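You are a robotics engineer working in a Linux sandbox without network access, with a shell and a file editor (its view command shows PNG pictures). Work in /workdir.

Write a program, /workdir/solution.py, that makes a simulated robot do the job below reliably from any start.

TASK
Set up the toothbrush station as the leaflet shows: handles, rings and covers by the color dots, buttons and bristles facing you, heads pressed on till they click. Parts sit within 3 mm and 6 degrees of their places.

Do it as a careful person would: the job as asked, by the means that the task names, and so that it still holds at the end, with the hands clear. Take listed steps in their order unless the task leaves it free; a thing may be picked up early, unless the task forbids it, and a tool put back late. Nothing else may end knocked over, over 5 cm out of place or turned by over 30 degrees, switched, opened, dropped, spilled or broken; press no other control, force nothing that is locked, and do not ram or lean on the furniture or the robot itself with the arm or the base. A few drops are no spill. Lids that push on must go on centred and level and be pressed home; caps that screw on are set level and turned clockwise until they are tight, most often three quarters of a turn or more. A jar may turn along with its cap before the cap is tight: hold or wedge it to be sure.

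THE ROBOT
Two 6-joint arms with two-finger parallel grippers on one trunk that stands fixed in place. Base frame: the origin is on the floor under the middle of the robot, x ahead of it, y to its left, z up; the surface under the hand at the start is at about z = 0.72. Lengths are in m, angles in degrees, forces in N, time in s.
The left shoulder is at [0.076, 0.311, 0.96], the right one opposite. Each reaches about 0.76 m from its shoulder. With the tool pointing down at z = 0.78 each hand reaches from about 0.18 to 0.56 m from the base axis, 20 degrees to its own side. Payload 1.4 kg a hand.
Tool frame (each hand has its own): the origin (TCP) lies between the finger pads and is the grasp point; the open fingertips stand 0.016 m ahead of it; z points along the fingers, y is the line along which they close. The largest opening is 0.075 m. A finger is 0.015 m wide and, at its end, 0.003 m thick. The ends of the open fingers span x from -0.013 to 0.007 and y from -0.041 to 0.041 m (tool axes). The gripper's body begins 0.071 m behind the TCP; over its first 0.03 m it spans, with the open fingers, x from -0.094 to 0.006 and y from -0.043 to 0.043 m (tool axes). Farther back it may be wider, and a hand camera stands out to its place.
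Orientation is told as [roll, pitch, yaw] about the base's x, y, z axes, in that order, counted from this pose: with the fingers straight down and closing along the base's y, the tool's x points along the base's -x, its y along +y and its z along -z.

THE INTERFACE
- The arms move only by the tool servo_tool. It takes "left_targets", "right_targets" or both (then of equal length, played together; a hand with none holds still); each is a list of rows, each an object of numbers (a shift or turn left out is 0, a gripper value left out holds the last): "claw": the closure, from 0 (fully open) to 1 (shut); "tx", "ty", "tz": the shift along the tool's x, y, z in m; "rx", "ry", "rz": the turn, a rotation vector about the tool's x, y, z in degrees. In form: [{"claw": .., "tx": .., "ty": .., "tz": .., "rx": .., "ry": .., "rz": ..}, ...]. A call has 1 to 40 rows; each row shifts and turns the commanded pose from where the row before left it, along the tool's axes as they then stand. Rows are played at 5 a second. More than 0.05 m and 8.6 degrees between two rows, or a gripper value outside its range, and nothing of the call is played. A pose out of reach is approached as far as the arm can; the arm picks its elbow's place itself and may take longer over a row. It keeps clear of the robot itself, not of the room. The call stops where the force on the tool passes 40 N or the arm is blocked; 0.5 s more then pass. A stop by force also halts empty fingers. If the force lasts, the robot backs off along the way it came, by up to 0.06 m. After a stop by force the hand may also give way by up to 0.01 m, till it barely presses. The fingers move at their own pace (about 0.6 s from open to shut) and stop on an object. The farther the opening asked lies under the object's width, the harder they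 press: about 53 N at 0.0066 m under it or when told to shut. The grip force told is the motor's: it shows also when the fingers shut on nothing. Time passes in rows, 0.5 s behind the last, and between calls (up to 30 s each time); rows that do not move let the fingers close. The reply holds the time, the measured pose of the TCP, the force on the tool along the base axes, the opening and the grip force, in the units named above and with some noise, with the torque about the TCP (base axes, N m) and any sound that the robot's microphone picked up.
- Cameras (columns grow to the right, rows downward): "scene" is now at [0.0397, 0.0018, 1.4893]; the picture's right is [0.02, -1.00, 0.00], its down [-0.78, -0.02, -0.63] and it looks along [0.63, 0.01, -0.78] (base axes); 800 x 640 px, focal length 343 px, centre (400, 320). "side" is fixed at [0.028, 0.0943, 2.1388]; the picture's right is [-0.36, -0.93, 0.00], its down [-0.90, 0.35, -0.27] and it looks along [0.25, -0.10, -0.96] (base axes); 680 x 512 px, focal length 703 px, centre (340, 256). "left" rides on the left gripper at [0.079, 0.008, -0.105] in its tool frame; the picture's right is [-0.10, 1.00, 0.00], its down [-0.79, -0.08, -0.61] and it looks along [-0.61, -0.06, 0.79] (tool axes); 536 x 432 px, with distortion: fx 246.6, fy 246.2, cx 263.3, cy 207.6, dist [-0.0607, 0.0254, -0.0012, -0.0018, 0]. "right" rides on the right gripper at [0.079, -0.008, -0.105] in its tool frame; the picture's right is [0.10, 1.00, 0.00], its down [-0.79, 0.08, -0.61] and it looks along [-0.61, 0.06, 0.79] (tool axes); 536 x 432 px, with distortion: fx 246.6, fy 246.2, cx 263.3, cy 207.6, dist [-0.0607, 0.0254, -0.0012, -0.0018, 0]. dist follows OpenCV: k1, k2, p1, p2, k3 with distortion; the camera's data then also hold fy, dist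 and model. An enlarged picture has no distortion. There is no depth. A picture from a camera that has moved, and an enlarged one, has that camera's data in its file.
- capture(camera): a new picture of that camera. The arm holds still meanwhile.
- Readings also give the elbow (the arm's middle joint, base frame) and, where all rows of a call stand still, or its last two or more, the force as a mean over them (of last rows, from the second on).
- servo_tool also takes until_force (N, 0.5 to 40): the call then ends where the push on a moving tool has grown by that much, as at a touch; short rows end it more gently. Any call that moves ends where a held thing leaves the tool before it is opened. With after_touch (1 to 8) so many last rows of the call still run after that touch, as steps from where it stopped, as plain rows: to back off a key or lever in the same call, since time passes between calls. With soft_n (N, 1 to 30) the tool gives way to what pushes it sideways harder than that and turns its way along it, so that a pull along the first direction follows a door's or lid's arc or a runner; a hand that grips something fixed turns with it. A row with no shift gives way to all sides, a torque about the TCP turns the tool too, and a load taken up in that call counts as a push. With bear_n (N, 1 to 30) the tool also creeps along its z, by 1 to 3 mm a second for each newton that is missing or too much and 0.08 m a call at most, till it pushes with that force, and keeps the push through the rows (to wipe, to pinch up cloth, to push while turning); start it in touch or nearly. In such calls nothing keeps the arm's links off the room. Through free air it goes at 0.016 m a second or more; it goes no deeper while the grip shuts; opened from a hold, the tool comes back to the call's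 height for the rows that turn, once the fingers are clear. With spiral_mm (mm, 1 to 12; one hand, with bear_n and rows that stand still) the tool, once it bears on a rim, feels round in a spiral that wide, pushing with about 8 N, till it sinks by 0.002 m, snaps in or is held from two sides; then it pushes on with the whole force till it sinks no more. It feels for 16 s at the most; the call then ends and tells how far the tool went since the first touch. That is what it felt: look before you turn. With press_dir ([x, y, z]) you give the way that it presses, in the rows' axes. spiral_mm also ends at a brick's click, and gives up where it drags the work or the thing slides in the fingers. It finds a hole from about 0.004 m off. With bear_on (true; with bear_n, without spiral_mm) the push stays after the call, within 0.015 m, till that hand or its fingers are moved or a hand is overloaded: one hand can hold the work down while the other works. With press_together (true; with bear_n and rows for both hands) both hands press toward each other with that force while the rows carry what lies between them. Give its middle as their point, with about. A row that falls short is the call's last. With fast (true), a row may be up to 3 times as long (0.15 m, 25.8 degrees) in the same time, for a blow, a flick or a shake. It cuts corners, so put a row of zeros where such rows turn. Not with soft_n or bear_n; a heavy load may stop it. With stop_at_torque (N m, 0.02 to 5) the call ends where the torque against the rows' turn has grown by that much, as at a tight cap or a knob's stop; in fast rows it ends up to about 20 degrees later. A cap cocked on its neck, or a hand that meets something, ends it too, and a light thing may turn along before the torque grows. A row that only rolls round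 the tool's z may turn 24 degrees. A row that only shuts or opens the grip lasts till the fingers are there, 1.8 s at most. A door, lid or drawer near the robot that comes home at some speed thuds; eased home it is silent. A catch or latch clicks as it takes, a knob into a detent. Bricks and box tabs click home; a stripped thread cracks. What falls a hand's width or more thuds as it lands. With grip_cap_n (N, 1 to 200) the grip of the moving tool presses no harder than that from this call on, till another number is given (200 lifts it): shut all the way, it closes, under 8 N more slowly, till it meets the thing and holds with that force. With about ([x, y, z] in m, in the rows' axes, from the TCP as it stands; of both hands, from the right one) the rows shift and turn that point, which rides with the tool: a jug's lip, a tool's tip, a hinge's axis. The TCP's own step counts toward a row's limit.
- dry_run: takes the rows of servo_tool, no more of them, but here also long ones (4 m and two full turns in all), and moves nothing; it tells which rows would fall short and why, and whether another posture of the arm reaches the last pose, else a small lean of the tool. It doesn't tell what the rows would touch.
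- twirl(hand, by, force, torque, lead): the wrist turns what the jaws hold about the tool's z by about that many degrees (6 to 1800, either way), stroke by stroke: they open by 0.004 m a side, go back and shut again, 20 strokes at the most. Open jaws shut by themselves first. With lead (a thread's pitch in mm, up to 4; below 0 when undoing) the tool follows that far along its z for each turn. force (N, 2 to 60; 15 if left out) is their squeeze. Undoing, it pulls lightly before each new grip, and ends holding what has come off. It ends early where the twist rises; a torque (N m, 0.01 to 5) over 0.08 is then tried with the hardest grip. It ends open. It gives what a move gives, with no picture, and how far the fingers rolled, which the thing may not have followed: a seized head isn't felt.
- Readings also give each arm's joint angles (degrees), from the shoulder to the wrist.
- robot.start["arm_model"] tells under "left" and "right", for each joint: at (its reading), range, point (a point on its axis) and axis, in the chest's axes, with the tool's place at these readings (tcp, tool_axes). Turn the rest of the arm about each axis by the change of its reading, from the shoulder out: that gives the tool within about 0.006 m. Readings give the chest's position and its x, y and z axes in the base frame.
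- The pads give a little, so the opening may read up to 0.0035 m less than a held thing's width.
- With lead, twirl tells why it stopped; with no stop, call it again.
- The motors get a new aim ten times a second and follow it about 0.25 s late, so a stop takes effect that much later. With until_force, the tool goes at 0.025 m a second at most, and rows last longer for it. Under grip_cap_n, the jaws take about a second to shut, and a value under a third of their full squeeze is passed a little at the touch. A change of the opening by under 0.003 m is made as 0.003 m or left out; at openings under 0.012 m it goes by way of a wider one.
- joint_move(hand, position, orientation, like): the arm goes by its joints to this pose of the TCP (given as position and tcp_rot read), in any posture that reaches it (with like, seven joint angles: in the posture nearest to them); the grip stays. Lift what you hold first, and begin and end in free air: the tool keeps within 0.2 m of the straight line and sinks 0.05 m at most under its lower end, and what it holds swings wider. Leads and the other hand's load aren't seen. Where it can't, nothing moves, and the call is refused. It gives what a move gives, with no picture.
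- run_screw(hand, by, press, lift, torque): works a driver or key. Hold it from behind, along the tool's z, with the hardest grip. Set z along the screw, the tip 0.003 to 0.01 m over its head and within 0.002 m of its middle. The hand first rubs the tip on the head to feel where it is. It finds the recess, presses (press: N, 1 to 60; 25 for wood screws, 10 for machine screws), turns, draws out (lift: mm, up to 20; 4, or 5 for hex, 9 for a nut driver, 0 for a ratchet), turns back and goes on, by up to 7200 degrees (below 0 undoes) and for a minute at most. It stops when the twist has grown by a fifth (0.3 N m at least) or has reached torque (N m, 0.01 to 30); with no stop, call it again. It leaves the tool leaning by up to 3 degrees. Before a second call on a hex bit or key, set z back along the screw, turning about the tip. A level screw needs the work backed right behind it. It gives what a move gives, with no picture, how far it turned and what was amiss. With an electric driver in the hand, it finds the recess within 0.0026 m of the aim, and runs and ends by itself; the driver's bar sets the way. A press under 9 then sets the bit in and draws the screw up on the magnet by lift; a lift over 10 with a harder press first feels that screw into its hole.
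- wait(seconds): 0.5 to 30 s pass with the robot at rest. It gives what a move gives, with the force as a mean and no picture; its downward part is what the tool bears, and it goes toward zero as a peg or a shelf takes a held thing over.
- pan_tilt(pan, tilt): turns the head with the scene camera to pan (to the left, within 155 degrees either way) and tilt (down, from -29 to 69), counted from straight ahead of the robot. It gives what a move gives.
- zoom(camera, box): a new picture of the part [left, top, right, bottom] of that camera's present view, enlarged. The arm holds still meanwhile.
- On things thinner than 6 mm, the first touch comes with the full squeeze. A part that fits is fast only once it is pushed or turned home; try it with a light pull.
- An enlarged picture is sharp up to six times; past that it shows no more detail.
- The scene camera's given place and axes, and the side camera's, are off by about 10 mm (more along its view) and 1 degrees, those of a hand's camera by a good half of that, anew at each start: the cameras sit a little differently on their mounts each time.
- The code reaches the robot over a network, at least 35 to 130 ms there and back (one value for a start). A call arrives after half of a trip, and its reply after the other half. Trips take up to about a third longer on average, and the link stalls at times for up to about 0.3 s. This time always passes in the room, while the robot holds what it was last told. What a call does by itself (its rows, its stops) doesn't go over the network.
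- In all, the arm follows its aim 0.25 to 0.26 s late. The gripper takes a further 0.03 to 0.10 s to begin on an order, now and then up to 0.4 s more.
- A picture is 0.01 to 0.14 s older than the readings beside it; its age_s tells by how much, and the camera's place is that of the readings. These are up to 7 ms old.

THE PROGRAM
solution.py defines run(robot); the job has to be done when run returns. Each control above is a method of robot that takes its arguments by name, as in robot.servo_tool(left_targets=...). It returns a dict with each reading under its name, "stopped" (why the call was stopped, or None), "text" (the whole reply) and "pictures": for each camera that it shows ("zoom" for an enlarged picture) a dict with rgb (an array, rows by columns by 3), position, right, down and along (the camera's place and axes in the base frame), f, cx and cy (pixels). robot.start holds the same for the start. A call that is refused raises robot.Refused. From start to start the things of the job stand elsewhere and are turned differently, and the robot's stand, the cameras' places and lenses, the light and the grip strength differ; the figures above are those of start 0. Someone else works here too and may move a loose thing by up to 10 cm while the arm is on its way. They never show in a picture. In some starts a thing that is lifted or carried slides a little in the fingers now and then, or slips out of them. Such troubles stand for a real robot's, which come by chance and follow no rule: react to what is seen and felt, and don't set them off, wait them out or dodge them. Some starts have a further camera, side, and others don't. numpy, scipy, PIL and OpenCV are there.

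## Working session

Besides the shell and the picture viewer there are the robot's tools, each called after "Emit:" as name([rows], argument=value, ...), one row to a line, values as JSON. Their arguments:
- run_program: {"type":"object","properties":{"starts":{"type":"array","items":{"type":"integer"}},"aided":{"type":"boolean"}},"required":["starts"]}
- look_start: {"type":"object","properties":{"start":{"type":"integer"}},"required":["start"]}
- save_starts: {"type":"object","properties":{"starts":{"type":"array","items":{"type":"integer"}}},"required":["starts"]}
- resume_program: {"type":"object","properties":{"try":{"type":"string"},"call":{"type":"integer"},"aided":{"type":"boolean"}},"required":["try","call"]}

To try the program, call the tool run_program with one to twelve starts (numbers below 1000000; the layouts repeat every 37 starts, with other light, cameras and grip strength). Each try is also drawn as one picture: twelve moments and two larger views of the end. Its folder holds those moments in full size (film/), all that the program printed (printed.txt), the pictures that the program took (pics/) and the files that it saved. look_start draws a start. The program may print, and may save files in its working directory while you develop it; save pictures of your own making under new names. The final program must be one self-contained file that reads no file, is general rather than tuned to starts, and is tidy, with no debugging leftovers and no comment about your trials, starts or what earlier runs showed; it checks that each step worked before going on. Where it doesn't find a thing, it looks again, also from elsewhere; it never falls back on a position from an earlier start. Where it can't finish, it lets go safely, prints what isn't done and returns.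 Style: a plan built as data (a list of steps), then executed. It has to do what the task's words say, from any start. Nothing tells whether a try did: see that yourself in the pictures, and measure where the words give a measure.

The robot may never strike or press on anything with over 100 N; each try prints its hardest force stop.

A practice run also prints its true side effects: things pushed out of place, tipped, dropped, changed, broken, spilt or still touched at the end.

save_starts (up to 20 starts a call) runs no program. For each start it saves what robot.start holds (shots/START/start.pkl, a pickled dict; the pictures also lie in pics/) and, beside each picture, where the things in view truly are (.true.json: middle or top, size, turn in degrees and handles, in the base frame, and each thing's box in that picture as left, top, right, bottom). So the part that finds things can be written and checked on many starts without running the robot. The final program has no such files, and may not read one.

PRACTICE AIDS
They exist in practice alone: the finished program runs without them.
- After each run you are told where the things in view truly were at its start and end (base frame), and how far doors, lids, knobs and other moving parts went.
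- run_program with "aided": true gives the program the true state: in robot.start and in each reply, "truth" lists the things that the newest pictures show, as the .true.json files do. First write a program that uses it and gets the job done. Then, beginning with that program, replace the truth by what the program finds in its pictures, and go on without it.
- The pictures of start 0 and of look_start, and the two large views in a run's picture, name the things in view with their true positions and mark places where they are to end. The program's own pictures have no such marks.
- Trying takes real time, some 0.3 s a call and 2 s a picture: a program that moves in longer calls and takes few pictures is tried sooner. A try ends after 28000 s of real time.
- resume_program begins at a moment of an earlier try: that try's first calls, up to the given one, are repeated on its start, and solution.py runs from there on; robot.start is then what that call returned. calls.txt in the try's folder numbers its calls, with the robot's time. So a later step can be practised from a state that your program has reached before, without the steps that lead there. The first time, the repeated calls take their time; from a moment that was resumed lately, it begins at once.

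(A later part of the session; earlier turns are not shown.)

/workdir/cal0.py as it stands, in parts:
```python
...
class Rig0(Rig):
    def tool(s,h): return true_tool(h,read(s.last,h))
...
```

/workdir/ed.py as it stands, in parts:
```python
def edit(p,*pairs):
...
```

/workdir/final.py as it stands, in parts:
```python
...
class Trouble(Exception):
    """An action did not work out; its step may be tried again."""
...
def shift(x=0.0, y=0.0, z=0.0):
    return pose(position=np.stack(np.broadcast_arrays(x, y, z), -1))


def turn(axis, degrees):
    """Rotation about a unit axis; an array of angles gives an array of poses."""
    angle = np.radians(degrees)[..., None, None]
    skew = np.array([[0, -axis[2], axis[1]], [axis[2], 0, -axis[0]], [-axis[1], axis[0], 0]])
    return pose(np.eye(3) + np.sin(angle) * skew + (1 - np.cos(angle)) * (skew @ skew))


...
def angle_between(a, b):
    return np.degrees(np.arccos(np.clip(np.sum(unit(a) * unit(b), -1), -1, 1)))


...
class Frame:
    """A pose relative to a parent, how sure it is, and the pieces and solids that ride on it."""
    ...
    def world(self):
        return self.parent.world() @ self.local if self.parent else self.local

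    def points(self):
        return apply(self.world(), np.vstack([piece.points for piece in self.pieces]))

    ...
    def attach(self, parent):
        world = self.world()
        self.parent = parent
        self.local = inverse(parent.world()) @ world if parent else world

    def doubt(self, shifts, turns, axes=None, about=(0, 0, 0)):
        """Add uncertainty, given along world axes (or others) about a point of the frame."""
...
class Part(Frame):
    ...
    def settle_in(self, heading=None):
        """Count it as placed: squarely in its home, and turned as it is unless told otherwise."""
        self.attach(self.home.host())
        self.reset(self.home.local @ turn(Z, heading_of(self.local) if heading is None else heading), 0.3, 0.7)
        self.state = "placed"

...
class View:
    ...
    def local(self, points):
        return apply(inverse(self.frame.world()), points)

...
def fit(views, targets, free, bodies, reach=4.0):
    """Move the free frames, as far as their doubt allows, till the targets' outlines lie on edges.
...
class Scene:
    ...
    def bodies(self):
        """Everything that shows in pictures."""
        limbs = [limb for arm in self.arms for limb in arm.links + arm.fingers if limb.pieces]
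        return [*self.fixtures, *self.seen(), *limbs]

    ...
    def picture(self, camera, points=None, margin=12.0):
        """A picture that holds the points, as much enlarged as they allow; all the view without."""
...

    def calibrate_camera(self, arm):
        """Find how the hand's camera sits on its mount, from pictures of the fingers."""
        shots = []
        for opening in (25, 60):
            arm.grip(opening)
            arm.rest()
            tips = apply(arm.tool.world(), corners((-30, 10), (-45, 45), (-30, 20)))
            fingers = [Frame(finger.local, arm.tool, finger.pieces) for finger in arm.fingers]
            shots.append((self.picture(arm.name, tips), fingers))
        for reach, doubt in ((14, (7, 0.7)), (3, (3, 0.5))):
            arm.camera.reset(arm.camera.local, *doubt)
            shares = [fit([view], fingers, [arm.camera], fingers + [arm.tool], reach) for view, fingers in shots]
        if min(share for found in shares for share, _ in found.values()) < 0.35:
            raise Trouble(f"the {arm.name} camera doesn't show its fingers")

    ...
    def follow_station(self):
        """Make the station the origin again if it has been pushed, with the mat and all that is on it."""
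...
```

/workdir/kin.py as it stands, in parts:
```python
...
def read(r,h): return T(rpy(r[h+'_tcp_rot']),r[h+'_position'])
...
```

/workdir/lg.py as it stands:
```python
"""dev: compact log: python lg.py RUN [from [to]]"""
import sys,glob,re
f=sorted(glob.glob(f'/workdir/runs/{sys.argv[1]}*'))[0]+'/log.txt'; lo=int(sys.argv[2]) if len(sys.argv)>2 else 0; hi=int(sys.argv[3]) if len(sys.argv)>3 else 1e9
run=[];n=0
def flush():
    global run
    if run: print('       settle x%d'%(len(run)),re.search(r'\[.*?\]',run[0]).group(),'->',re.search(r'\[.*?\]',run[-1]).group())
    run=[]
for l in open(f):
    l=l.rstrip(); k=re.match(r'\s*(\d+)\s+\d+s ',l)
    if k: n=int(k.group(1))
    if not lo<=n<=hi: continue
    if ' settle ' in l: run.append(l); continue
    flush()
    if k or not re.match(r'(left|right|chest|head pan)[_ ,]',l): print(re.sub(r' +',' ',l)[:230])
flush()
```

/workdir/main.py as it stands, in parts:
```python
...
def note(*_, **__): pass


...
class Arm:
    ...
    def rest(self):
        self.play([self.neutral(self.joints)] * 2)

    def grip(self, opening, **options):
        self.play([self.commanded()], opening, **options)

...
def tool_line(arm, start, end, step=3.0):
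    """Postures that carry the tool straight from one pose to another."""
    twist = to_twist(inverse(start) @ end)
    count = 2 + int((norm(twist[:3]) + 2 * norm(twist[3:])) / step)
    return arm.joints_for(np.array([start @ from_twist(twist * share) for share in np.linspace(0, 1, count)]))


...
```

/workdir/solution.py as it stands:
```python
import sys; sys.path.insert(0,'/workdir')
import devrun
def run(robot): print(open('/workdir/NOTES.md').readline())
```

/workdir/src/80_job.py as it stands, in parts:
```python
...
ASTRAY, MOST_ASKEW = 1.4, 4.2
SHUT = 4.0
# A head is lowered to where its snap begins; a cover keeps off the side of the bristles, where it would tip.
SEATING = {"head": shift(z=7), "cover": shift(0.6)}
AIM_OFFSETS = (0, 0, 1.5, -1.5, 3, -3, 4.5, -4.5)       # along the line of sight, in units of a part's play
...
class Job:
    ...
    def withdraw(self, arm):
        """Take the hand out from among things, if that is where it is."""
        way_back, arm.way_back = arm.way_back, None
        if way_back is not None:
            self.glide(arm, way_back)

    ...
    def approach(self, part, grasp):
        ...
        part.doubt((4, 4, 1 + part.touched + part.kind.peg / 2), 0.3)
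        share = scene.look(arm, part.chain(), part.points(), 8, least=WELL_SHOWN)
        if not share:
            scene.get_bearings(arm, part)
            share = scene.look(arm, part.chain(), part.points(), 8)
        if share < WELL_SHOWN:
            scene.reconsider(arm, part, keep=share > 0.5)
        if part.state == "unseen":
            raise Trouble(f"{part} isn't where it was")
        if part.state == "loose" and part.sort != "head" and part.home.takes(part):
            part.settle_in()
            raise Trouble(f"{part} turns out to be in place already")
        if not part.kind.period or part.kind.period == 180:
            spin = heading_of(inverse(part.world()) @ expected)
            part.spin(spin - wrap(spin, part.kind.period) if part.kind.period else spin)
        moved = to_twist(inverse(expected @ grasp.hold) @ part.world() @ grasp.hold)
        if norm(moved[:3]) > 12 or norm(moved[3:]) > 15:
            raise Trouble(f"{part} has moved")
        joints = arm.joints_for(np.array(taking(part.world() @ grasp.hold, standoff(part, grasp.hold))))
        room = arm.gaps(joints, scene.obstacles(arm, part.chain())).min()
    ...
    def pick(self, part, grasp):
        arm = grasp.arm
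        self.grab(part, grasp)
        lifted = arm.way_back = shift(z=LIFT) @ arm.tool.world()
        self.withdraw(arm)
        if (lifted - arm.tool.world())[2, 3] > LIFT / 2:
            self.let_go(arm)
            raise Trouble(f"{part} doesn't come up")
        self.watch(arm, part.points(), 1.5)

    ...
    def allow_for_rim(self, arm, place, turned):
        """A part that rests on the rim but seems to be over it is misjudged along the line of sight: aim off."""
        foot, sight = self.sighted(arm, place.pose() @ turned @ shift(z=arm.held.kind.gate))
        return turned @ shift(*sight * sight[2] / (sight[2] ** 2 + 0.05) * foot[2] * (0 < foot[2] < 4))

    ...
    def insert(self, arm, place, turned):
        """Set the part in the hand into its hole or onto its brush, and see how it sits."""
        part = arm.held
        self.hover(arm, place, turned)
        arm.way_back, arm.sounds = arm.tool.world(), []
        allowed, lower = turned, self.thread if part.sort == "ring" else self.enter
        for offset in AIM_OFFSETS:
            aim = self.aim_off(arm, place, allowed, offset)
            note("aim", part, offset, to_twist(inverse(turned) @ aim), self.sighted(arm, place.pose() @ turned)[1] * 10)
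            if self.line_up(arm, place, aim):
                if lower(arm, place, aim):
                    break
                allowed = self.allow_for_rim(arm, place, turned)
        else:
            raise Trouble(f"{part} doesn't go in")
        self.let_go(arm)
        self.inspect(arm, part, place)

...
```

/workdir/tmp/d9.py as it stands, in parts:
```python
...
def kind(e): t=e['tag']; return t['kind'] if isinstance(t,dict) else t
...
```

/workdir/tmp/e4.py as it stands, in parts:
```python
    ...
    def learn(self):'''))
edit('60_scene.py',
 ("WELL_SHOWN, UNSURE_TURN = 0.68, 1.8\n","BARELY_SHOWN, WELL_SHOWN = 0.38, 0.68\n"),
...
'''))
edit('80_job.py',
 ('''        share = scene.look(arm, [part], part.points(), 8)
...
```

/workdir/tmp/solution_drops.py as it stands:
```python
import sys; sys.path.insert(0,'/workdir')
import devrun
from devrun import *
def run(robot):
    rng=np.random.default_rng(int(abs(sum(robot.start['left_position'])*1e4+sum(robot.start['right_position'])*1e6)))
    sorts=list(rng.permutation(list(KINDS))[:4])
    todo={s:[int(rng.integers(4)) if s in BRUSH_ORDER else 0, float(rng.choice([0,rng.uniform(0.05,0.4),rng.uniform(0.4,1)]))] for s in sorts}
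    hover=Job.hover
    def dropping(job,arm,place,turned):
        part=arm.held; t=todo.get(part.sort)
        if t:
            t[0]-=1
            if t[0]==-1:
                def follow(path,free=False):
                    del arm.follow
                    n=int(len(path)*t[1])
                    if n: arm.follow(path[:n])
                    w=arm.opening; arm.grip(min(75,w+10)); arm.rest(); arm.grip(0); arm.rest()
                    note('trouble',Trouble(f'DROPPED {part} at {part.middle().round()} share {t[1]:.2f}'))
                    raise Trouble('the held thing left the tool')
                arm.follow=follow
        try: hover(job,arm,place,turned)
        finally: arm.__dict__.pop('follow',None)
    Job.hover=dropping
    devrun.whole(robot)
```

```bash
cd /workdir && python - <<'E'
from ed import edit
edit('60_scene.py',
 ("""    def calibrate_camera(self, arm):""",
  '''    def tell_ends(self, arm, part):
        """Turn the model of a part end for end if its outline in the hand's view fits clearly better so."""
        view, others = self.picture(arm.name, part.points()), [body for body in self.bodies() if body is not part]
        shell = [piece for piece in part.pieces if piece.colour != "hole"]
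        kept, turned = (Frame(part.world() @ way, pieces=shell)
                        for way in (np.eye(4), shift(z=part.kind.height) @ turn(X, 180)))
        fits = []
        for way in (kept, turned):
            way.doubt(1.5, 2, about=Z * part.kind.height / 2)
            fits.append(fit([view], [way], [way], others + [way], 3)[way])
        (share, length), (turned_share, _) = fits
        note("ends", part, share * 100, turned_share * 100, length)
        if length > 80 and turned_share > share + 0.05:
            part.attach(None)
            part.local, part.covariance = turned.local, turned.covariance

    def steady(self):
        """Handles that were pushed aside stand up again in their holes once they are left alone."""
        for part in self.parts:
            if part.sort == "handle" and part.state == "placed" and angle_between(part.local[:3, 2], Z) > 0.7:
                part.settle_in()

    def calibrate_camera(self, arm):'''))
edit('80_job.py',
 ("""            raise Trouble(f"{part} isn't where it was")
""","""            raise Trouble(f"{part} isn't where it was")
        if part.sort in LIKE_ENDS:
            scene.tell_ends(arm, part)
"""),
 ("""SHUT = 4.0
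""","""SHUT = 4.0
LIKE_ENDS = ("cover", "floss")      # their two ends look alike from afar
"""),
 ("""                allowed = self.allow_for_rim(arm, place, turned)
""","""                allowed = self.allow_for_rim(arm, place, turned)
                self.scene.steady()
"""),
 ("""                self.withdraw(arm)
        self.scene.follow_station()""","""                self.withdraw(arm)
        self.scene.steady()
        self.scene.follow_station()"""))
E
python build.py; awk 'length>120' final.py; python tmp/unused.py | head -3; sed -n '/^def spots_for/,$p' src/70_grasps.py; sed -n 1,60p src/70_grasps.py | sed -n '1,/^class Place/p'
```

```text
once: ['run']
lathe undefined? {'at', 'facets', 'edges'}
unused def run
def spots_for(scene, part):
    """Free places on the table."""
    others = [solid for thing in scene.seen() if thing.state != "held" for solid in thing.placed_solids()]
    places = []
    for x, y in SPOTS:
        room = min(solid.distance(np.array([x, y, MAT_Z])) for solid in others + scene.table.solids[1:])
        for manner in ("upright", "lying")[:1 + (part.sort != "ring")] * int(room > 45):
            places.append(Place(shift(x, y, TABLE_Z), (), manner,
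                                1 + beyond(130 - room, 40) + part.reluctance[np.sign(y)]))
    return places


def standoff(part, holds):
    """How far back along the fingers the hand is clear of the part."""
    balls = np.vstack([solid.balls() for solid in part.solids])
    x, _, z = np.moveaxis(apply(inverse(holds), balls[:, :3]), -1, 0)
    return FINGERTIP + 8 - ((z - balls[:, 3]) * (abs(x + 8) < 22 + balls[:, 3])).min(-1)


def manners_for(part, arm):
    """Tool poses on a part from one side, their costs for each side, and the opening for each side."""
    kind = part.kind
    pitch, height, bite = np.array(list(product(PITCHES, kind.holds, kind.bites)), float).T
    manners = shift(z=height) @ aimed(0, pitch) @ shift(x=-kind.across, z=bite - FINGERTIP)
    costs = 0.06 * abs(height - kind.holds[0]) + 0.4 * (kind.bites[0] - bite)
    costs[clearance([(manners, arm.link_bunches[6])], kind.solids) < 5] = np.inf
    costs = costs[:, None] + np.where(AROUND % kind.flats == 0, 0, np.inf)
    if part.sort == "handle":
        costs[np.outer((BUTTONS[0] < height) & (height < BUTTONS[1]), abs(wrap(AROUND, 180)) > 45)] = np.inf
    widths = np.ptp(turn(Z, AROUND)[:, :3, 1] @ np.vstack([piece.points for piece in part.pieces]).T, axis=1)
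    return manners, costs, widths + SPARE_OPENING


def pitch_of(holds):
    return np.degrees(np.arctan2(-holds[..., 2, 0], -holds[..., 2, 2]))


def can_press(holds):
    return angle_between(holds[..., :3, 2], -Z) < STEEPEST_PRESS


def setting_costs(arm, part, holds):
    """How badly each hold suits setting the part in: its foot has to show, and a head be pressed."""
    eye, foot = (holds @ arm.camera.local)[..., :3, 3], inverse(holds @ arm.camera.local)[..., :3, 3]
    costs = (((pitch_of(holds) - part.kind.pitch) / 25) ** 2).clip(0, 6)
    costs += beyond(angle_between(foot, Z) - 28, 5) + beyond(35 - angle_between(eye, Z), 4)
    return costs + DETOUR * (part.sort == "head") * ~can_press(holds)


def posture_costs(arm, tools):
    joints = arm.joints_for(tools)
    margin = joint_margin(joints)
    costs = beyond(22 - margin, 9) + beyond(62 - joints[..., 2], 6) + (joints[..., 4:] - (90, 0)) ** 2 @ (1e-4, 1e-4)
    return joints, np.where(margin > 4, costs, np.inf)


def taking(tools, backs):
    """Poses that the hand passes to take a part: at it, coming in, and having lifted it."""
    return [tools, tools @ shift(z=-0.5 * backs), tools @ shift(z=-backs - FIRST_LOOK), shift(z=LIFT) @ tools]


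def putting(kind, tools, backs):
    return [tools, tools @ shift(z=-0.5 * backs), tools @ shift(z=-backs), shift(z=kind.hover) @ tools]


def passage_costs(arm, passage, openings, obstacles, costs):
    """Adds to the costs what it costs to have the hand at the poses of each passage."""
    costs = costs + np.where(passage[0][..., 2, 2] < 0.3, 0.0, np.inf)
    open_ = np.isfinite(costs)
    openings = np.broadcast_to(openings, costs.shape)[open_]
    postures, own = zip(*(posture_costs(arm, tools[open_]) for tools in passage))
    own = own[0] + 0.2 * sum(own[1:])
    for joints in postures:
        live = np.isfinite(own)
        if live.any():
            gaps = arm.gaps(joints[live], obstacles, openings[live])
            nearness = (12 / np.maximum(gaps, TIGHT)) ** 2 + 20 * (TIGHT - gaps).clip(0)
            own[live] += np.where(gaps > TIGHTEST, nearness, np.inf)
    costs[open_] += own
    return costs


def doubt_costs(arm, part, tools, obstacles):
    """The cost of taking a part where the camera can't see it, or in a way that has failed."""
    costs = 4.0 * (arm.sight(tools, obstacles) < 0)
    for missed in part.missed:
        apart = angle_between(tools[:, :3, 0], missed[:3, 0]) + angle_between(tools[:, :3, 2], missed[:3, 2])
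        costs += 2.5 * (apart < 25)
    return costs


def choose_grasp(scene, part, places, ignored=(), added=()):
    """The best way to take a part for one of the places, as if some parts were gone or solids added."""
    best = Grasp(None, None, 0, np.inf, None)
    for arm in scene.arms if places else ():
        manners, costs, openings = manners_for(part, arm)
        holds, backs = turn(Z, AROUND) @ manners[:, None], standoff(part, manners)[:, None]
        obstacles = [*scene.obstacles(arm, [*part.chain(), *ignored]), *added]
        tools = part.world() @ holds
        picking = passage_costs(arm, taking(tools, backs), openings, obstacles, costs)
        picking[np.isfinite(picking)] += doubt_costs(arm, part, tools[np.isfinite(picking)], obstacles)
        for place in places:
            before = picking[:, :, None] + place.detours(part, AROUND)
            if place.manner == "home":
                before += setting_costs(arm, part, manners)[:, None, None]
            sides, costs = before.argmin(1), before.min(1)
            tools = place.frames(part.kind) @ manners[:, None]
            costs = passage_costs(arm, putting(part.kind, tools, backs), openings[sides],
                                  scene.obstacles(arm, [part, *place.stack, *ignored]),
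                                  np.where(costs < best.cost, costs, np.inf))
            manner, frame = np.unravel_index(np.argmin(costs), costs.shape)
            if costs[manner, frame] < best.cost:
                side, back = sides[manner, frame], backs[manner, 0]
                hold = holds[manner, side]
                passed = taking(part.world() @ hold, back) + putting(part.kind, tools[manner, frame], back)
                best = Grasp(arm, hold, openings[side], costs[manner, frame], np.array(passed))
    return best


def choose_put(scene, arm, places, home):
    """The best place for the part in the hand, and the part's pose relative to that place.

    Of spots aside, that one is best from where the part gets to its home most easily.
    """
    part, options = arm.held, []
    hold = inverse(part.local)
    side = np.degrees(np.arctan2(-hold[0, 1], hold[1, 1]))
    for place in places:
        poses = place.frames(part.kind) @ turn(Z, -side * (place.manner == "lying"))
        costs = place.detours(part, np.zeros(1))[0] + (place.manner == "home") * setting_costs(arm, part, hold)
        costs = passage_costs(arm, putting(part.kind, poses @ hold, standoff(part, hold)), arm.opening + SPARE_OPENING,
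                              scene.obstacles(arm, [part, *place.stack]), costs)
        options.append((costs.min(), place, inverse(place.pose()) @ poses[np.argmin(costs)]))
    options.sort(key=lambda option: option[0])
    if home is None or options[0][1] is home or not np.isfinite(options[0][0]):
        return options[0]

    def with_sequel(option):
        cost, place, turned = option
        there = Part(part.sort, part.colour)
        there.local = place.pose() @ turned
        return cost + min(choose_grasp(scene, there, [home], [part]).cost, 2 * DETOUR)
    return min([option for option in options if option[1] is not home][:5], key=with_sequel)


def choose_viewpoint(scene, part, random):
    """An arm, and a pose from which its camera sees a part from near by; partly left to chance."""
    options = []
    for arm in scene.arms:
        tools = shift(*part.middle()) @ aimed(*corners(AROUND, (-20, 10, 40), (0,)).T[:2]) @ shift(z=-90)
        costs = passage_costs(arm, [tools], arm.opening, scene.obstacles(arm), random.uniform(0, 3, len(tools)))
        options.append((costs.min(), arm, tools[np.argmin(costs)]))
    cost, arm, tool = min(options, key=lambda option: option[0])
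    if not np.isfinite(cost):
        raise Trouble(f"{part} is out of reach")
    return arm, tool


def find_blocker(scene, part, places, grasp, spared):
    """A loose part that had better be moved out of the way first, if there is one."""
    movable = [other for other in scene.parts if other.movable() and other is not part and other not in spared]
    if grasp.cost < DETOUR or not movable:
        return None
    freed = choose_grasp(scene, part, places, movable)
    if freed.cost + DETOUR * 0.6 >= grasp.cost:
        return None
    joints = freed.arm.joints_for(freed.tools)
    return min(movable, key=lambda other: freed.arm.gaps(joints, other.placed_solids(), freed.opening).min())


def cost_behind_brushes(scene, part, home, ignored=()):
    """What it will cost to bring a part to its home once the brushes stand."""
    top = KINDS["cover"].seat + KINDS["cover"].height - HOLE_DEPTH
    brushes = [rod(13, 0, top).moved(shift(BRUSH_ROW, y)) for y in BRUSH_PLACES]
    gone = [other for other in scene.parts if other.sort in BRUSH_ORDER]
    return choose_grasp(scene, part, [home], [*gone, *ignored], brushes).cost


def would_be_hemmed_in(scene, part):
    near_station = part.state == "loose" and abs(part.middle()[1]) < 200
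    return near_station and cost_behind_brushes(scene, part, part.home) > DETOUR


def rate_sides(scene, part):
    """Note how much harder than usual a part gets to its home from either side of the table."""
    for x, y in SPOTS[:2]:
        there, costs = Part(part.sort), []
        for heading in (0, 90)[:1 + bool(part.kind.period)]:
            there.local = shift(x, y, TABLE_Z) @ turn(Z, heading)
            costs.append(cost_behind_brushes(scene, there, part.home, scene.parts))
        part.reluctance[np.sign(y)] = np.clip(min(costs) - DETOUR / 2, 0, 2 * DETOUR)


# ---------------------------------------------------------------- choosing grasps

PITCHES = np.r_[-170:50:10, 50:90:5, 90:181:10]
AROUND = np.arange(0, 360, 15)
FINGERTIP = FINGER[0, 0]
SPARE_OPENING = 14.0
LIFT, FIRST_LOOK = 36.0, 10.0
TIGHT, TIGHTEST = 2.0, -2.0
DETOUR = 14.0           # the cost of putting something down and taking it again
STEEPEST_PRESS = 36.0
SPOTS = [(x, y * side) for y in (462, 540) for x in (0, -75, 75) for side in (1, -1)]


def beyond(value, scale):
    """A cost that sets in softly where a value turns positive."""
    return (np.maximum(value, 0) / scale) ** 2


@dataclass
class Place:
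```

```bash
cd /workdir && python - <<'E'
s=open('tmp/solution_drops.py').read()
s=s.replace("    hover=Job.hover\n","    todo.setdefault('cover',[int(rng.integers(4)),float(rng.uniform(0.15,0.5))])\n    hover=Job.hover\n")
s=s.replace("arm.grip(min(75,w+10)); arm.rest(); arm.grip(0); arm.rest()","arm.grip(min(75,w+14)); arm.rest(); arm.follow(tool_line(arm,arm.tool.world(),arm.tool.world()@shift(z=-35))) if t[1]<0.3 else 0; arm.grip(0); arm.rest()")
open('tmp/solution_drops.py','w').write(s)
E
cp tmp/solution_drops.py solution.py; python -c "import solution"; rm -rf runs/00[1-9]* runs/01*
```

```text
(no output)
```

Emit:
run_program(starts=[83,76,115,123,94,98], aided=true)

```text
start 83: the program ran to its end; ended at 2450 s after 2022 calls; force stops 2, the hardest at 312 N; side effects: tb handle pink on the floor; tb ring pink on the floor; tb head2 on the floor; picture: runs/035_start83/film.png
truly, at the start (base frame, m): blue toothbrush handle middle [0.4, -0.244, 0.745], turned -90.0 degrees; blue name ring middle [0.579, 0.21, 0.743], turned -90.0 degrees; blue bristle cover middle [0.58, -0.335, 0.747], turned -147.0 degrees; green toothbrush handle middle [0.401, 0.371, 0.745], turned -90.0 degrees; green name ring middle [0.579, -0.202, 0.743], turned -90.0 degrees; green bristle cover middle [0.517, 0.325, 0.747], turned -90.0 degrees; pink toothbrush handle middle [0.401, 0.306, 0.745], turned -90.0 degrees; pink name ring middle [0.579, -0.15, 0.743], turned -90.0 degrees; pink bristle cover middle [0.541, 0.379, 0.747], turned -90.0 degrees; yellow toothbrush handle middle [0.4, -0.31, 0.745], turned -90.0 degrees; yellow name ring middle [0.579, 0.262, 0.743], turned -90.0 degrees; yellow bristle cover middle [0.561, -0.252,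 0.747], turned 162.0 degrees; small toothpaste tube middle [0.325, 0.22, 0.781], turned 130.0 degrees; purple floss case middle [0.529, 0.121, 0.757], turned 0.0 degrees; red sand timer middle [0.584, -0.07, 0.767], turned 149.0 degrees; teal rinse cup middle [0.52, 0.052, 0.756], turned 70.0 degrees
truly, at the end (base frame, m): blue toothbrush handle middle [0.437, 0.124, 0.813], turned -91.0 degrees; blue name ring middle [0.437, 0.123, 0.865], turned -109.0 degrees; blue bristle cover middle [0.437, 0.124, 0.923], turned -87.0 degrees; green toothbrush handle middle [0.445, 0.086, 0.773], turned -28.0 degrees; green name ring middle [0.419, 0.039, 0.772], turned -29.0 degrees; green bristle cover middle [0.513, 0.329, 0.747], turned -77.0 degrees; pink toothbrush handle middle [0.579, 0.646, 0.011], turned 93.0 degrees; pink name ring middle [0.632, 0.648, 0.01], turned 93.0 degrees; pink bristle cover middle [0.555, 0.412, 0.747], turned -95.0 degrees; yellow toothbrush handle middle [0.436, -0.063, 0.813], turned -90.0 degrees; yellow name ring middle [0.436, -0.062, 0.865], turned -143.0 degrees; yellow bristle cover middle [0.437, -0.063, 0.922], turned -166.0 degrees; small toothpaste tube middle [0.371, 0.126, 0.789], turned 90.0 degrees; purple floss case middle [0.372, 0.059, 0.765], turned -90.0 degrees; red sand timer middle [0.37, -0.004, 0.775], turned 133.0 degrees; teal rinse cup middle [0.371, -0.063, 0.764], turned 2.0 degrees
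Not in place: the green cover, the pink cover, the green head, the pink head.

start 76: the program ran to its end; ended at 1507 s after 1128 calls; force stops 0; side effects: none; picture: runs/035_start76/film.png
truly, at the start (base frame, m): blue toothbrush handle middle [0.35, -0.294, 0.745], turned -90.0 degrees; blue name ring middle [0.529, 0.16, 0.743], turned -90.0 degrees; blue bristle cover middle [0.502, -0.388, 0.747], turned -169.0 degrees; green toothbrush handle middle [0.351, 0.321, 0.745], turned -90.0 degrees; green name ring middle [0.529, -0.252, 0.743], turned -90.0 degrees; green bristle cover middle [0.467, 0.275, 0.747], turned -90.0 degrees; pink toothbrush handle middle [0.351, 0.256, 0.745], turned -90.0 degrees; pink name ring middle [0.529, -0.2, 0.743], turned -90.0 degrees; pink bristle cover middle [0.537, 0.299, 0.747], turned 68.0 degrees; yellow toothbrush handle middle [0.35, -0.36, 0.745], turned -90.0 degrees; yellow name ring middle [0.529, 0.212, 0.743], turned -90.0 degrees; yellow bristle cover middle [0.467, -0.315, 0.747], turned -90.0 degrees; small toothpaste tube middle [0.279, 0.197, 0.781], turned -147.0 degrees; purple floss case middle [0.517, 0.003, 0.757], turned -102.0 degrees; red sand timer middle [0.377, -0.204, 0.767], turned 97.0 degrees; teal rinse cup middle [0.309, -0.202, 0.756], turned 95.0 degrees
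truly, at the end (base frame, m): blue toothbrush handle middle [0.387, 0.072, 0.813], turned -93.0 degrees; blue name ring middle [0.387, 0.072, 0.865], turned -118.0 degrees; blue bristle cover middle [0.388, 0.073, 0.922], turned -83.0 degrees; green toothbrush handle middle [0.387, 0.011, 0.813], turned -89.0 degrees; green name ring middle [0.387, 0.011, 0.865], turned -50.0 degrees; green bristle cover middle [0.388, 0.011, 0.922], turned 167.0 degrees; pink toothbrush handle middle [0.387, -0.052, 0.813], turned -89.0 degrees; pink name ring middle [0.387, -0.052, 0.865], turned -60.0 degrees; pink bristle cover middle [0.388, -0.051, 0.923], turned 8.0 degrees; yellow toothbrush handle middle [0.387, -0.114, 0.813], turned -89.0 degrees; yellow name ring middle [0.386, -0.114, 0.865], turned -136.0 degrees; yellow bristle cover middle [0.387, -0.113, 0.922], turned -46.0 degrees; small toothpaste tube middle [0.32, 0.075, 0.789], turned 90.0 degrees; purple floss case middle [0.32, 0.011, 0.765], turned -90.0 degrees; red sand timer middle [0.321, -0.055, 0.775], turned 98.0 degrees; teal rinse cup middle [0.321, -0.113, 0.764], turned -118.0 degrees
The station is set up.

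start 115: the program ran to its end; ended at 1388 s after 1137 calls; force stops 0; side effects: none; picture: runs/035_start115/film.png
truly, at the start (base frame, m): blue toothbrush handle middle [0.4, -0.294, 0.745], turned -90.0 degrees; blue name ring middle [0.579, 0.16, 0.743], turned -90.0 degrees; blue bristle cover middle [0.549, -0.369, 0.747], turned 38.0 degrees; green toothbrush handle middle [0.401, 0.321, 0.745], turned -90.0 degrees; green name ring middle [0.579, -0.252, 0.743], turned -90.0 degrees; green bristle cover middle [0.52, 0.293, 0.747], turned 7.0 degrees; pink toothbrush handle middle [0.401, 0.256, 0.745], turned -90.0 degrees; pink name ring middle [0.579, -0.2, 0.743], turned -90.0 degrees; pink bristle cover middle [0.563, 0.4, 0.732], turned -180.0 degrees; yellow toothbrush handle middle [0.4, -0.361, 0.745], turned -90.0 degrees; yellow name ring middle [0.579, 0.212, 0.743], turned -90.0 degrees; yellow bristle cover middle [0.517, -0.315, 0.747], turned -90.0 degrees; small toothpaste tube middle [0.439, 0.175, 0.781], turned 165.0 degrees; purple floss case middle [0.453, -0.19, 0.757], turned 123.0 degrees; red sand timer middle [0.353, -0.238, 0.767], turned 148.0 degrees; teal rinse cup middle [0.522, -0.017, 0.756], turned 59.0 degrees
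truly, at the end (base frame, m): blue toothbrush handle middle [0.437, 0.073, 0.813], turned -91.0 degrees; blue name ring middle [0.437, 0.073, 0.865], turned -142.0 degrees; blue bristle cover middle [0.437, 0.074, 0.922], turned 114.0 degrees; green toothbrush handle middle [0.437, 0.011, 0.813], turned -90.0 degrees; green name ring middle [0.436, 0.011, 0.865], turned -65.0 degrees; green bristle cover middle [0.437, 0.011, 0.923], turned -66.0 degrees; pink toothbrush handle middle [0.437, -0.052, 0.813], turned -90.0 degrees; pink name ring middle [0.437, -0.051, 0.865], turned -78.0 degrees; pink bristle cover middle [0.436, -0.052, 0.923], turned -30.0 degrees; yellow toothbrush handle middle [0.437, -0.113, 0.813], turned -90.0 degrees; yellow name ring middle [0.437, -0.113, 0.865], turned -112.0 degrees; yellow bristle cover middle [0.437, -0.113, 0.923], turned -45.0 degrees; small toothpaste tube middle [0.371, 0.076, 0.789], turned -89.0 degrees; purple floss case middle [0.372, 0.011, 0.765], turned 90.0 degrees; red sand timer middle [0.371, -0.054, 0.775], turned -151.0 degrees; teal rinse cup middle [0.371, -0.113, 0.764], turned -2.0 degrees
The station is set up.

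start 123: the program ran to its end; ended at 1846 s after 1522 calls; force stops 0; side effects: none; picture: runs/035_start123/film.png
truly, at the start (base frame, m): blue toothbrush handle middle [0.35, -0.144, 0.745], turned -90.0 degrees; blue name ring middle [0.529, 0.31, 0.743], turned -90.0 degrees; blue bristle cover middle [0.509, -0.189, 0.747], turned 78.0 degrees; green toothbrush handle middle [0.351, 0.471, 0.745], turned -90.0 degrees; green name ring middle [0.529, -0.102, 0.743], turned -90.0 degrees; green bristle cover middle [0.512, 0.445, 0.747], turned -159.0 degrees; pink toothbrush handle middle [0.351, 0.406, 0.745], turned -90.0 degrees; pink name ring middle [0.529, -0.05, 0.743], turned -90.0 degrees; pink bristle cover middle [0.585, 0.462, 0.732], turned -90.0 degrees; yellow toothbrush handle middle [0.35, -0.211, 0.745], turned -90.0 degrees; yellow name ring middle [0.529, 0.362, 0.743], turned -90.0 degrees; yellow bristle cover middle [0.467, -0.165, 0.747], turned -90.0 degrees; small toothpaste tube middle [0.374, 0.34, 0.781], turned -117.0 degrees; purple floss case middle [0.47, 0.087, 0.757], turned -102.0 degrees; red sand timer middle [0.266, 0.122, 0.767], turned -90.0 degrees; teal rinse cup middle [0.538, 0.029, 0.756], turned -38.0 degrees
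truly, at the end (base frame, m): blue toothbrush handle middle [0.387, 0.223, 0.813], turned -90.0 degrees; blue name ring middle [0.387, 0.223, 0.865], turned -80.0 degrees; blue bristle cover middle [0.387, 0.224, 0.923], turned 95.0 degrees; green toothbrush handle middle [0.387, 0.161, 0.813], turned -91.0 degrees; green name ring middle [0.387, 0.161, 0.865], turned -55.0 degrees; green bristle cover middle [0.728, 0.411, 0.733], turned 9.0 degrees; pink toothbrush handle middle [0.387, 0.099, 0.813], turned -89.0 degrees; pink name ring middle [0.387, 0.099, 0.865], turned -7.0 degrees; pink bristle cover middle [0.387, 0.098, 0.922], turned -89.0 degrees; yellow toothbrush handle middle [0.387, 0.037, 0.813], turned -90.0 degrees; yellow name ring middle [0.387, 0.037, 0.865], turned -171.0 degrees; yellow bristle cover middle [0.388, 0.037, 0.923], turned -59.0 degrees; small toothpaste tube middle [0.32, 0.225, 0.789], turned -90.0 degrees; purple floss case middle [0.321, 0.159, 0.765], turned -90.0 degrees; red sand timer middle [0.321, 0.096, 0.775], turned -119.0 degrees; teal rinse cup middle [0.321, 0.037, 0.764], turned -9.0 degrees
Not in place: the green cover.

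start 94: the program ran to its end; ended at 1814 s after 1368 calls; force stops 0; side effects: none; picture: runs/035_start94/film.png
truly, at the start (base frame, m): blue toothbrush handle middle [0.35, -0.144, 0.745], turned -90.0 degrees; blue name ring middle [0.529, 0.31, 0.743], turned -90.0 degrees; blue bristle cover middle [0.545, -0.189, 0.747], turned -90.0 degrees; green toothbrush handle middle [0.351, 0.471, 0.745], turned -90.0 degrees; green name ring middle [0.529, -0.102, 0.743], turned -90.0 degrees; green bristle cover middle [0.467, 0.425, 0.747], turned -90.0 degrees; pink toothbrush handle middle [0.351, 0.406, 0.745], turned -90.0 degrees; pink name ring middle [0.529, -0.05, 0.743], turned -90.0 degrees; pink bristle cover middle [0.537, 0.57, 0.732], turned 4.0 degrees; yellow toothbrush handle middle [0.35, -0.211, 0.745], turned -90.0 degrees; yellow name ring middle [0.529, 0.362, 0.743], turned -90.0 degrees; yellow bristle cover middle [0.479, -0.166, 0.747], turned -172.0 degrees; small toothpaste tube middle [0.276, 0.353, 0.781], turned -105.0 degrees; purple floss case middle [0.465, 0.157, 0.757], turned -106.0 degrees; red sand timer middle [0.455, 0.235, 0.767], turned 87.0 degrees; teal rinse cup middle [0.474, 0.076, 0.756], turned -93.0 degrees
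truly, at the end (base frame, m): blue toothbrush handle middle [0.387, 0.224, 0.813], turned -89.0 degrees; blue name ring middle [0.387, 0.223, 0.865], turned -119.0 degrees; blue bristle cover middle [0.387, 0.223, 0.922], turned -28.0 degrees; green toothbrush handle middle [0.387, 0.161, 0.813], turned -89.0 degrees; green name ring middle [0.387, 0.161, 0.865], turned -44.0 degrees; green bristle cover middle [0.388, 0.16, 0.923], turned -118.0 degrees; pink toothbrush handle middle [0.387, 0.099, 0.813], turned -88.0 degrees; pink name ring middle [0.387, 0.099, 0.865], turned 87.0 degrees; pink bristle cover middle [0.388, 0.098, 0.923], turned -27.0 degrees; yellow toothbrush handle middle [0.387, 0.037, 0.813], turned -90.0 degrees; yellow name ring middle [0.386, 0.037, 0.865], turned -151.0 degrees; yellow bristle cover middle [0.387, 0.037, 0.923], turned 75.0 degrees; small toothpaste tube middle [0.322, 0.225, 0.789], turned 90.0 degrees; purple floss case middle [0.321, 0.16, 0.765], turned 90.0 degrees; red sand timer middle [0.32, 0.096, 0.775], turned -11.0 degrees; teal rinse cup middle [0.32, 0.037, 0.764], turned -123.0 degrees
The station is set up.

start 98: the program ran to its end; ended at 1388 s after 1102 calls; force stops 0; side effects: none; picture: runs/035_start98/film.png
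truly, at the start (base frame, m): blue toothbrush handle middle [0.4, -0.194, 0.745], turned -90.0 degrees; blue name ring middle [0.579, 0.26, 0.743], turned -90.0 degrees; blue bristle cover middle [0.57, -0.238, 0.747], turned 82.0 degrees; green toothbrush handle middle [0.401, 0.421, 0.745], turned -90.0 degrees; green name ring middle [0.579, -0.152, 0.743], turned -90.0 degrees; green bristle cover middle [0.533, 0.402, 0.747], turned 170.0 degrees; pink toothbrush handle middle [0.401, 0.356, 0.745], turned -90.0 degrees; pink name ring middle [0.579, -0.1, 0.743], turned -90.0 degrees; pink bristle cover middle [0.552, 0.504, 0.733], turned -12.0 degrees; yellow toothbrush handle middle [0.4, -0.261, 0.745], turned -90.0 degrees; yellow name ring middle [0.579, 0.312, 0.743], turned -90.0 degrees; yellow bristle cover middle [0.519, -0.194, 0.747], turned -114.0 degrees; small toothpaste tube middle [0.43, 0.295, 0.781], turned -149.0 degrees; purple floss case middle [0.593, 0.038, 0.757], turned -56.0 degrees; red sand timer middle [0.534, -0.058, 0.767], turned 171.0 degrees; teal rinse cup middle [0.529, 0.078, 0.756], turned -36.0 degrees
truly, at the end (base frame, m): blue toothbrush handle middle [0.437, 0.173, 0.813], turned -91.0 degrees; blue name ring middle [0.437, 0.173, 0.865], turned -76.0 degrees; blue bristle cover middle [0.437, 0.173, 0.922], turned 11.0 degrees; green toothbrush handle middle [0.437, 0.111, 0.813], turned -90.0 degrees; green name ring middle [0.437, 0.111, 0.865], turned -59.0 degrees; green bristle cover middle [0.437, 0.111, 0.923], turned 111.0 degrees; pink toothbrush handle middle [0.437, 0.049, 0.813], turned -92.0 degrees; pink name ring middle [0.437, 0.049, 0.865], turned -135.0 degrees; pink bristle cover middle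 [0.438, 0.049, 0.923], turned -25.0 degrees; yellow toothbrush handle middle [0.437, -0.013, 0.813], turned -88.0 degrees; yellow name ring middle [0.437, -0.013, 0.865], turned -131.0 degrees; yellow bristle cover middle [0.437, -0.013, 0.923], turned -82.0 degrees; small toothpaste tube middle [0.371, 0.176, 0.789], turned -89.0 degrees; purple floss case middle [0.371, 0.11, 0.765], turned -89.0 degrees; red sand timer middle [0.371, 0.046, 0.775], turned 140.0 degrees; teal rinse cup middle [0.371, -0.013, 0.764], turned 47.0 degrees
The station is set up.
```

```bash
cd /workdir; grep -E "TROUBLE|SURVEY|EVENT|astray| put .* (upright|lying)" runs/035_start83/log.txt | grep -v -E "heard: snap stopped: None|odd" | sed -E 's/ +/ /g; s/\.0\b//g' | cut -c1-190 | uniq -f2 | head -30
```

```text
 148 220s EVENT heard: thud stopped: None widths 0.0376 0.0344
 151 224s TROUBLE DROPPED the pink handle at [ 60. 171. 203.] share 0.44 
 151 224s TROUBLE the held thing left the tool 
 157 230s SURVEY pink handle at [135. 113. -17.] tilt 91
 166 242s SURVEY floss at [124. 85. -5.] tilt 0
 167 242s TROUBLE the floss has moved 
 184 264s put floss 15.4 upright [75 540 -42] 120
 214 306s put pink handle 30.5 lying [-75 462 -42] -179.9
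 243 349s put pink handle 20.7 upright [-75 540 -42] 180
 723 940s EVENT heard: None stopped: stopped in row 1 (left hand): the force on the tool passed its limit at 68 N (the readings are from after the stop); the commanded pose is now the measur
 724 941s TROUBLE the left arm stopped: stopped in row 1 (left hand): the force on the tool passed its limit at 68 N (the readings are from after the stop); the commanded pose is now the mea
 774 995s TROUBLE the green head doesn't show in its place 
 779 1002s SURVEY green head at [-78. 72. -3.] tilt 47
 783 1013s SURVEY green head at [ -33. -269. -22.] tilt 89
 783 1013s TROUBLE there is no way to take the green head as it seems to lie 
 786 1013s SURVEY green head gone from [ -33. -269. -22.] UNSEEN
 790 1027s SURVEY green head UNSEEN
 792 1027s SURVEY green head at [ 98. 47. -23.] tilt 91
 805 1052s put cup 15.4 upright [-75 540 -42] 120
 811 1064s TROUBLE DROPPED the cup at [120. 40. 62.] share 0.08 
 822 1082s SURVEY cup at [126. 23. -7.] tilt 0
 837 1109s put cup 15.5 upright [-75 -540 -42] -75
1136 1422s TROUBLE the pink head doesn't go in 
1344 1606s put pink head 29.3 upright [-75 540 -42] 60
1346 1614s astray [-1.3 5.9 3.1 9.5 20.1 -4.9]
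1353 1624s astray [-1 7.4 4.1 11.2 20.2 -4.6]
1356 1633s EVENT heard: None stopped: stopped in row 5 (left hand): the force on the tool passed its limit at 312 N (the readings are from after the stop); the commanded pose is now the meas
1360 1637s EVENT heard: thud stopped: None widths 0.0236 0.024
1366 1647s SURVEY pink cover gone from [134. 349. -14.] at [148. 382. -14.] tilt 0; green head gone from [ 98. 47. -23.] UNSEEN; pink head UNSEEN
1368 1647s SURVEY floss gone from [ 73. 540. -17.] at [ 47. 512. -34.] tilt 91; green head UNSEEN; pink head UNSEEN
```

```bash
cd /workdir && python lg.py 035_start83 700 776 | cut -c1-215 | grep -v -E "odd" | sed -E 's/ +/ /g' | head -60
```

```text
 701 918s look st 0.89/315 green head 0.70/107 green handle 0.15/198 green ring 0.08/88 | tool [-0.0 -0.6 -0.0 0.1 -0.0 -0.0] green head [0.0 -0.0 0.0 -0.0 -0.1 -0.1] green handle [0.0 -0.0 0.0 0.6 0.4 0.0]
 settle x2 [-3.0 1.9 -0.1 -0.2 -0.3 0.3] -> [0.3 0.3 0.1 -0.4 -0.5 0.1]
 704 920s look st 0.90/320 green head 0.64/102 green handle 0.16/209 green ring 0.11/97 | tool [-0.2 0.3 -0.1 -0.1 -0.0 0.0] green head [0.0 -0.0 0.0 -0.0 -0.0 0.0] green handle [-0.0 -0.0 -0.0 0.2 -0.2 -0.0]
 704 920s look st 0.97/330 green head 0.82/97 green handle 0.25/184 green ring 0.22/70 | tool [-5.5 1.5 9.1 -0.3 -0.8 -0.6] green head [1.5 -0.1 -1.8 0.5 3.2 1.3] green handle [0.4 -0.2 1.3 -0.8 5.2 -0.1]
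 settle x4 [-3.1 -2.5 -2.7 0.2 -1.9 1.7] -> [-1.0 -0.5 -0.8 0.5 -2.5 0.4]
 709 924s look st 1.00/264 green head 0.82/104 green handle 0.12/211 green ring 0.09/95 | tool [-0.5 -0.2 0.1 0.0 -0.1 -0.0] green head [0.3 -0.0 -0.3 0.1 0.4 0.1] green handle [-0.1 0.1 0.1 0.5 0.2 0.1]
 settle x1 [-0.5 0.9 -0.8 0.3 -2.4 0.4] -> [-0.5 0.9 -0.8 0.3 -2.4 0.4]
 709 924s lined up green head [-0.1 0.4 1.6 0.6 -4.8 0.6]
 712 926s look st 1.00/211 green head 0.77/152 green handle 0.18/171 green ring 0.25/75 | tool [0.2 -0.8 0.3 0.1 0.0 0.0] green head [-0.2 0.0 0.1 -0.3 -0.0 -0.4] green handle [-0.0 0.0 -0.0 -0.3 0.3 0.1]
 712 926s lowered green head [-0.4 1.0 -6.3 0.8 -3.9 0.1]
 713 928s seated green head [-0.1 -0.1 1.4 1.1 -4.2 0.1] [-0.1, -1.2, 1.0]
 714 930s press 3 [-5.4, 3.4, 4.9] [44.5 32.3 115.7]
 715 931s press 7 [-3.5, 2.4, 9.0] [42.3 32.4 114.8]
 716 932s press 10 [-3.1, 1.8, 13.5] [40.9 32.1 114.6]
 717 934s press 13 [-1.1, 1.8, 17.0] [40.1 32.2 114.0]
 718 935s press 16 [-1.4, 2.5, 19.8] [39.1 32.3 113.6]
 719 936s press 19 [-0.3, 1.6, 22.7] [30.1 32.6 111.5]
 720 937s press 22 [1.6, 0.2, 26.8] [28.8 32.5 108.2]
 721 938s press 26 [0.5, -1.2, 28.1] [26.4 32.6 106.5]
 722 940s press 30 [1.9, -2.2, 33.2] [21.4 31.4 105.8]
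 723 940s EVENT heard: None stopped: stopped in row 1 (left hand): the force on the tool passed its limit at 68 N (the readings are from after the stop); the commanded pose is now the measured one widths 0.0132 0.02
 724 941s TROUBLE the left arm stopped: stopped in row 1 (left hand): the force on the tool passed its limit at 68 N (the readings are from after the stop); the commanded pose is now the measured one
 727 946s station 99.8 1074.8 [-0.2 0.0 0.0 0.0 0.0 0.0]
 727 946s put green head 1.4 home [30.0 31.0 106.5] 0.0
 727 946s travel left 28 5.4
 731 949s look st 0.99/350 green head 0.44/146 green handle 0.10/261 green ring 0.25/100 | tool [0.3 0.9 -0.1 -0.1 -0.0 0.2] green head [2.6 -0.0 4.5 -0.2 -2.1 0.0] green handle [0.1 0.1 0.1 -1.0 0.9 -0.0]
 731 949s look st 0.92/299 green head 0.32/167 green handle 0.08/343 green ring 0.22/114 | tool [1.4 -7.3 -23.3 5.5 0.6 2.0] green head [-10.4 4.7 16.8 2.8 -8.4 -1.1] green handle [0.3 -0.5 -0.5 5.3 3.1 0.1]
 settle x1 [-1.0 -0.6 0.1 0.6 -1.1 -0.0] -> [-1.0 -0.6 0.1 0.6 -1.1 -0.0]
 settle x1 [-0.8 -0.1 0.1 0.1 -0.7 0.1] -> [-0.8 -0.1 0.1 0.1 -0.7 0.1]
 732 951s aim green head 0 [0.0 0.0 0.0 0.0 0.0 0.0] [-7.9 0.5 6.1]
 settle x1 [-1.0 0.1 -0.5 0.0 0.2 -0.1] -> [-1.0 0.1 -0.5 0.0 0.2 -0.1]
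 settle x1 [1.1 -0.4 -0.4 0.1 0.1 -0.3] -> [1.1 -0.4 -0.4 0.1 0.1 -0.3]
 settle x1 [-0.1 -1.5 -0.4 0.0 0.1 -0.3] -> [-0.1 -1.5 -0.4 0.0 0.1 -0.3]
 settle x1 [0.7 0.3 -0.4 0.1 0.1 -0.2] -> [0.7 0.3 -0.4 0.1 0.1 -0.2]
 739 958s look st 1.00/301 green head 0.53/98 green handle 0.07/270 green ring 0.12/108 | tool [-0.0 -0.5 0.4 0.0 -0.0 0.0] green head [0.2 -0.1 -0.1 -0.1 0.0 -0.1] green handle [-0.0 -0.0 0.0 0.1 0.1 0.0]
 739 958s look st 0.97/316 green head 0.53/98 green handle 0.10/270 green ring 0.18/88 | tool [-0.8 -0.5 3.9 0.2 0.1 0.0] green head [0.3 -0.2 -0.1 -0.1 -0.6 0.6] green handle [0.3 -0.4 0.7 0.8 2.9 0.1]
 settle x1 [1.0 -0.3 -0.6 -0.0 0.0 -0.3] -> [1.0 -0.3 -0.6 -0.0 0.0 -0.3]
 settle x1 [-0.8 -0.0 -0.6 0.0 0.1 0.0] -> [-0.8 -0.0 -0.6 0.0 0.1 0.0]
 742 960s look st 0.99/295 green head 0.53/98 green handle 0.07/248 green ring 0.15/95 | tool [0.1 -0.2 -0.1 0.1 0.0 0.0] green head [-0.1 0.0 0.1 0.0 -0.1 0.0] green handle [-0.0 0.0 -0.0 -0.2 0.0 -0.0]
 742 960s look st 0.94/298 green head 0.45/95 green handle 0.14/261 green ring 0.24/65 | tool [0.9 -2.6 2.7 1.0 0.4 0.1] green head [1.4 -0.1 -1.2 -0.2 1.2 0.6] green handle [0.1 -0.4 0.6 1.9 3.5 1.0]
 settle x1 [-1.1 -1.1 -0.6 0.1 0.1 0.0] -> [-1.1 -1.1 -0.6 0.1 0.1 0.0]
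 settle x1 [-1.0 -0.5 -0.6 0.2 0.0 0.0] -> [-1.0 -0.5 -0.6 0.2 0.0 0.0]
 settle x1 [-0.8 -0.4 -0.5 0.2 -0.0 0.2] -> [-0.8 -0.4 -0.5 0.2 -0.0 0.2]
 settle x1 [-0.2 1.4 -0.5 0.3 -0.1 0.3] -> [-0.2 1.4 -0.5 0.3 -0.1 0.3]
 settle x1 [0.6 -0.5 -0.5 0.2 -0.1 0.1] -> [0.6 -0.5 -0.5 0.2 -0.1 0.1]
 748 965s look st 1.00/298 green head 0.52/96 green handle 0.08/250 green ring 0.11/98 | tool [0.1 -0.0 -0.1 0.0 0.0 -0.0] green head [-0.0 0.0 0.0 0.0 -0.0 0.1] green handle [-0.0 0.0 -0.0 -0.1 0.0 0.0]
 748 965s look st 0.93/301 green head 0.57/96 green handle 0.14/262 green ring 0.20/82 | tool [1.6 -3.3 0.5 0.6 0.3 0.2] green head [-0.5 -0.3 0.6 0.1 -1.8 0.9] green handle [0.3 -0.1 0.5 2.7 3.1 -0.1]
 settle x1 [0.2 -1.0 -0.5 0.2 -0.1 0.1] -> [0.2 -1.0 -0.5 0.2 -0.1 0.1]
 settle x1 [0.6 0.8 -0.5 0.3 -0.1 -0.2] -> [0.6 0.8 -0.5 0.3 -0.1 -0.2]
 settle x1 [-0.9 -1.9 -0.5 0.2 0.0 -0.4] -> [-0.9 -1.9 -0.5 0.2 0.0 -0.4]
 settle x1 [-0.2 -0.2 -0.5 0.4 -0.1 -0.3] -> [-0.2 -0.2 -0.5 0.4 -0.1 -0.3]
 753 970s look st 1.00/296 green head 0.53/96 green handle 0.08/275 green ring 0.18/105 | tool [0.0 0.2 -0.0 -0.0 0.0 -0.0] green head [-0.0 0.0 0.0 0.0 -0.1 -0.0] green handle [-0.0 0.0 -0.0 0.0 0.0 -0.0]
 753 970s look st 0.92/310 green head 0.51/96 green handle 0.14/269 green ring 0.13/78 | tool [1.4 -2.1 1.1 0.6 0.4 0.1] green head [-0.1 -0.2 0.2 -0.1 -0.2 -0.3] green handle [0.3 -0.2 0.4 2.0 3.1 0.4]
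 settle x1 [-0.3 0.4 -0.5 0.4 -0.1 -0.3] -> [-0.3 0.4 -0.5 0.4 -0.1 -0.3]
 753 970s lined up green head [0.2 -0.1 2.9 0.7 -0.2 -0.4]
 756 972s look st 0.99/289 green head 0.49/145 green handle 0.11/246 green ring 0.24/71 | tool [0.3 -0.6 0.1 0.1 0.0 0.0] green head [0.3 0.0 -0.1 -0.6 -1.2 0.0] green handle [-0.0 -0.0 -0.0 0.0 0.3 0.0]
 756 972s look st 0.99/287 green head 0.45/134 green handle 0.17/245 green ring 0.44/49 | tool [-0.0 -2.3 -2.4 1.1 0.2 0.1] green head [-2.3 0.7 1.9 1.1 -0.9 5.5] green handle [0.4 -0.2 -0.1 1.5 2.6 0.4]
 756 972s lowered green head [-0.7 1.3 -5.2 0.5 -0.5 -0.4]
 757 974s seated green head [-3.1 1.5 1.0 0.7 -0.5 -0.4] [-1.5, 1.8, 0.7]
 758 975s press 3 [-5.4, 3.3, 5.3] [25.1 36.8 112.0]
```

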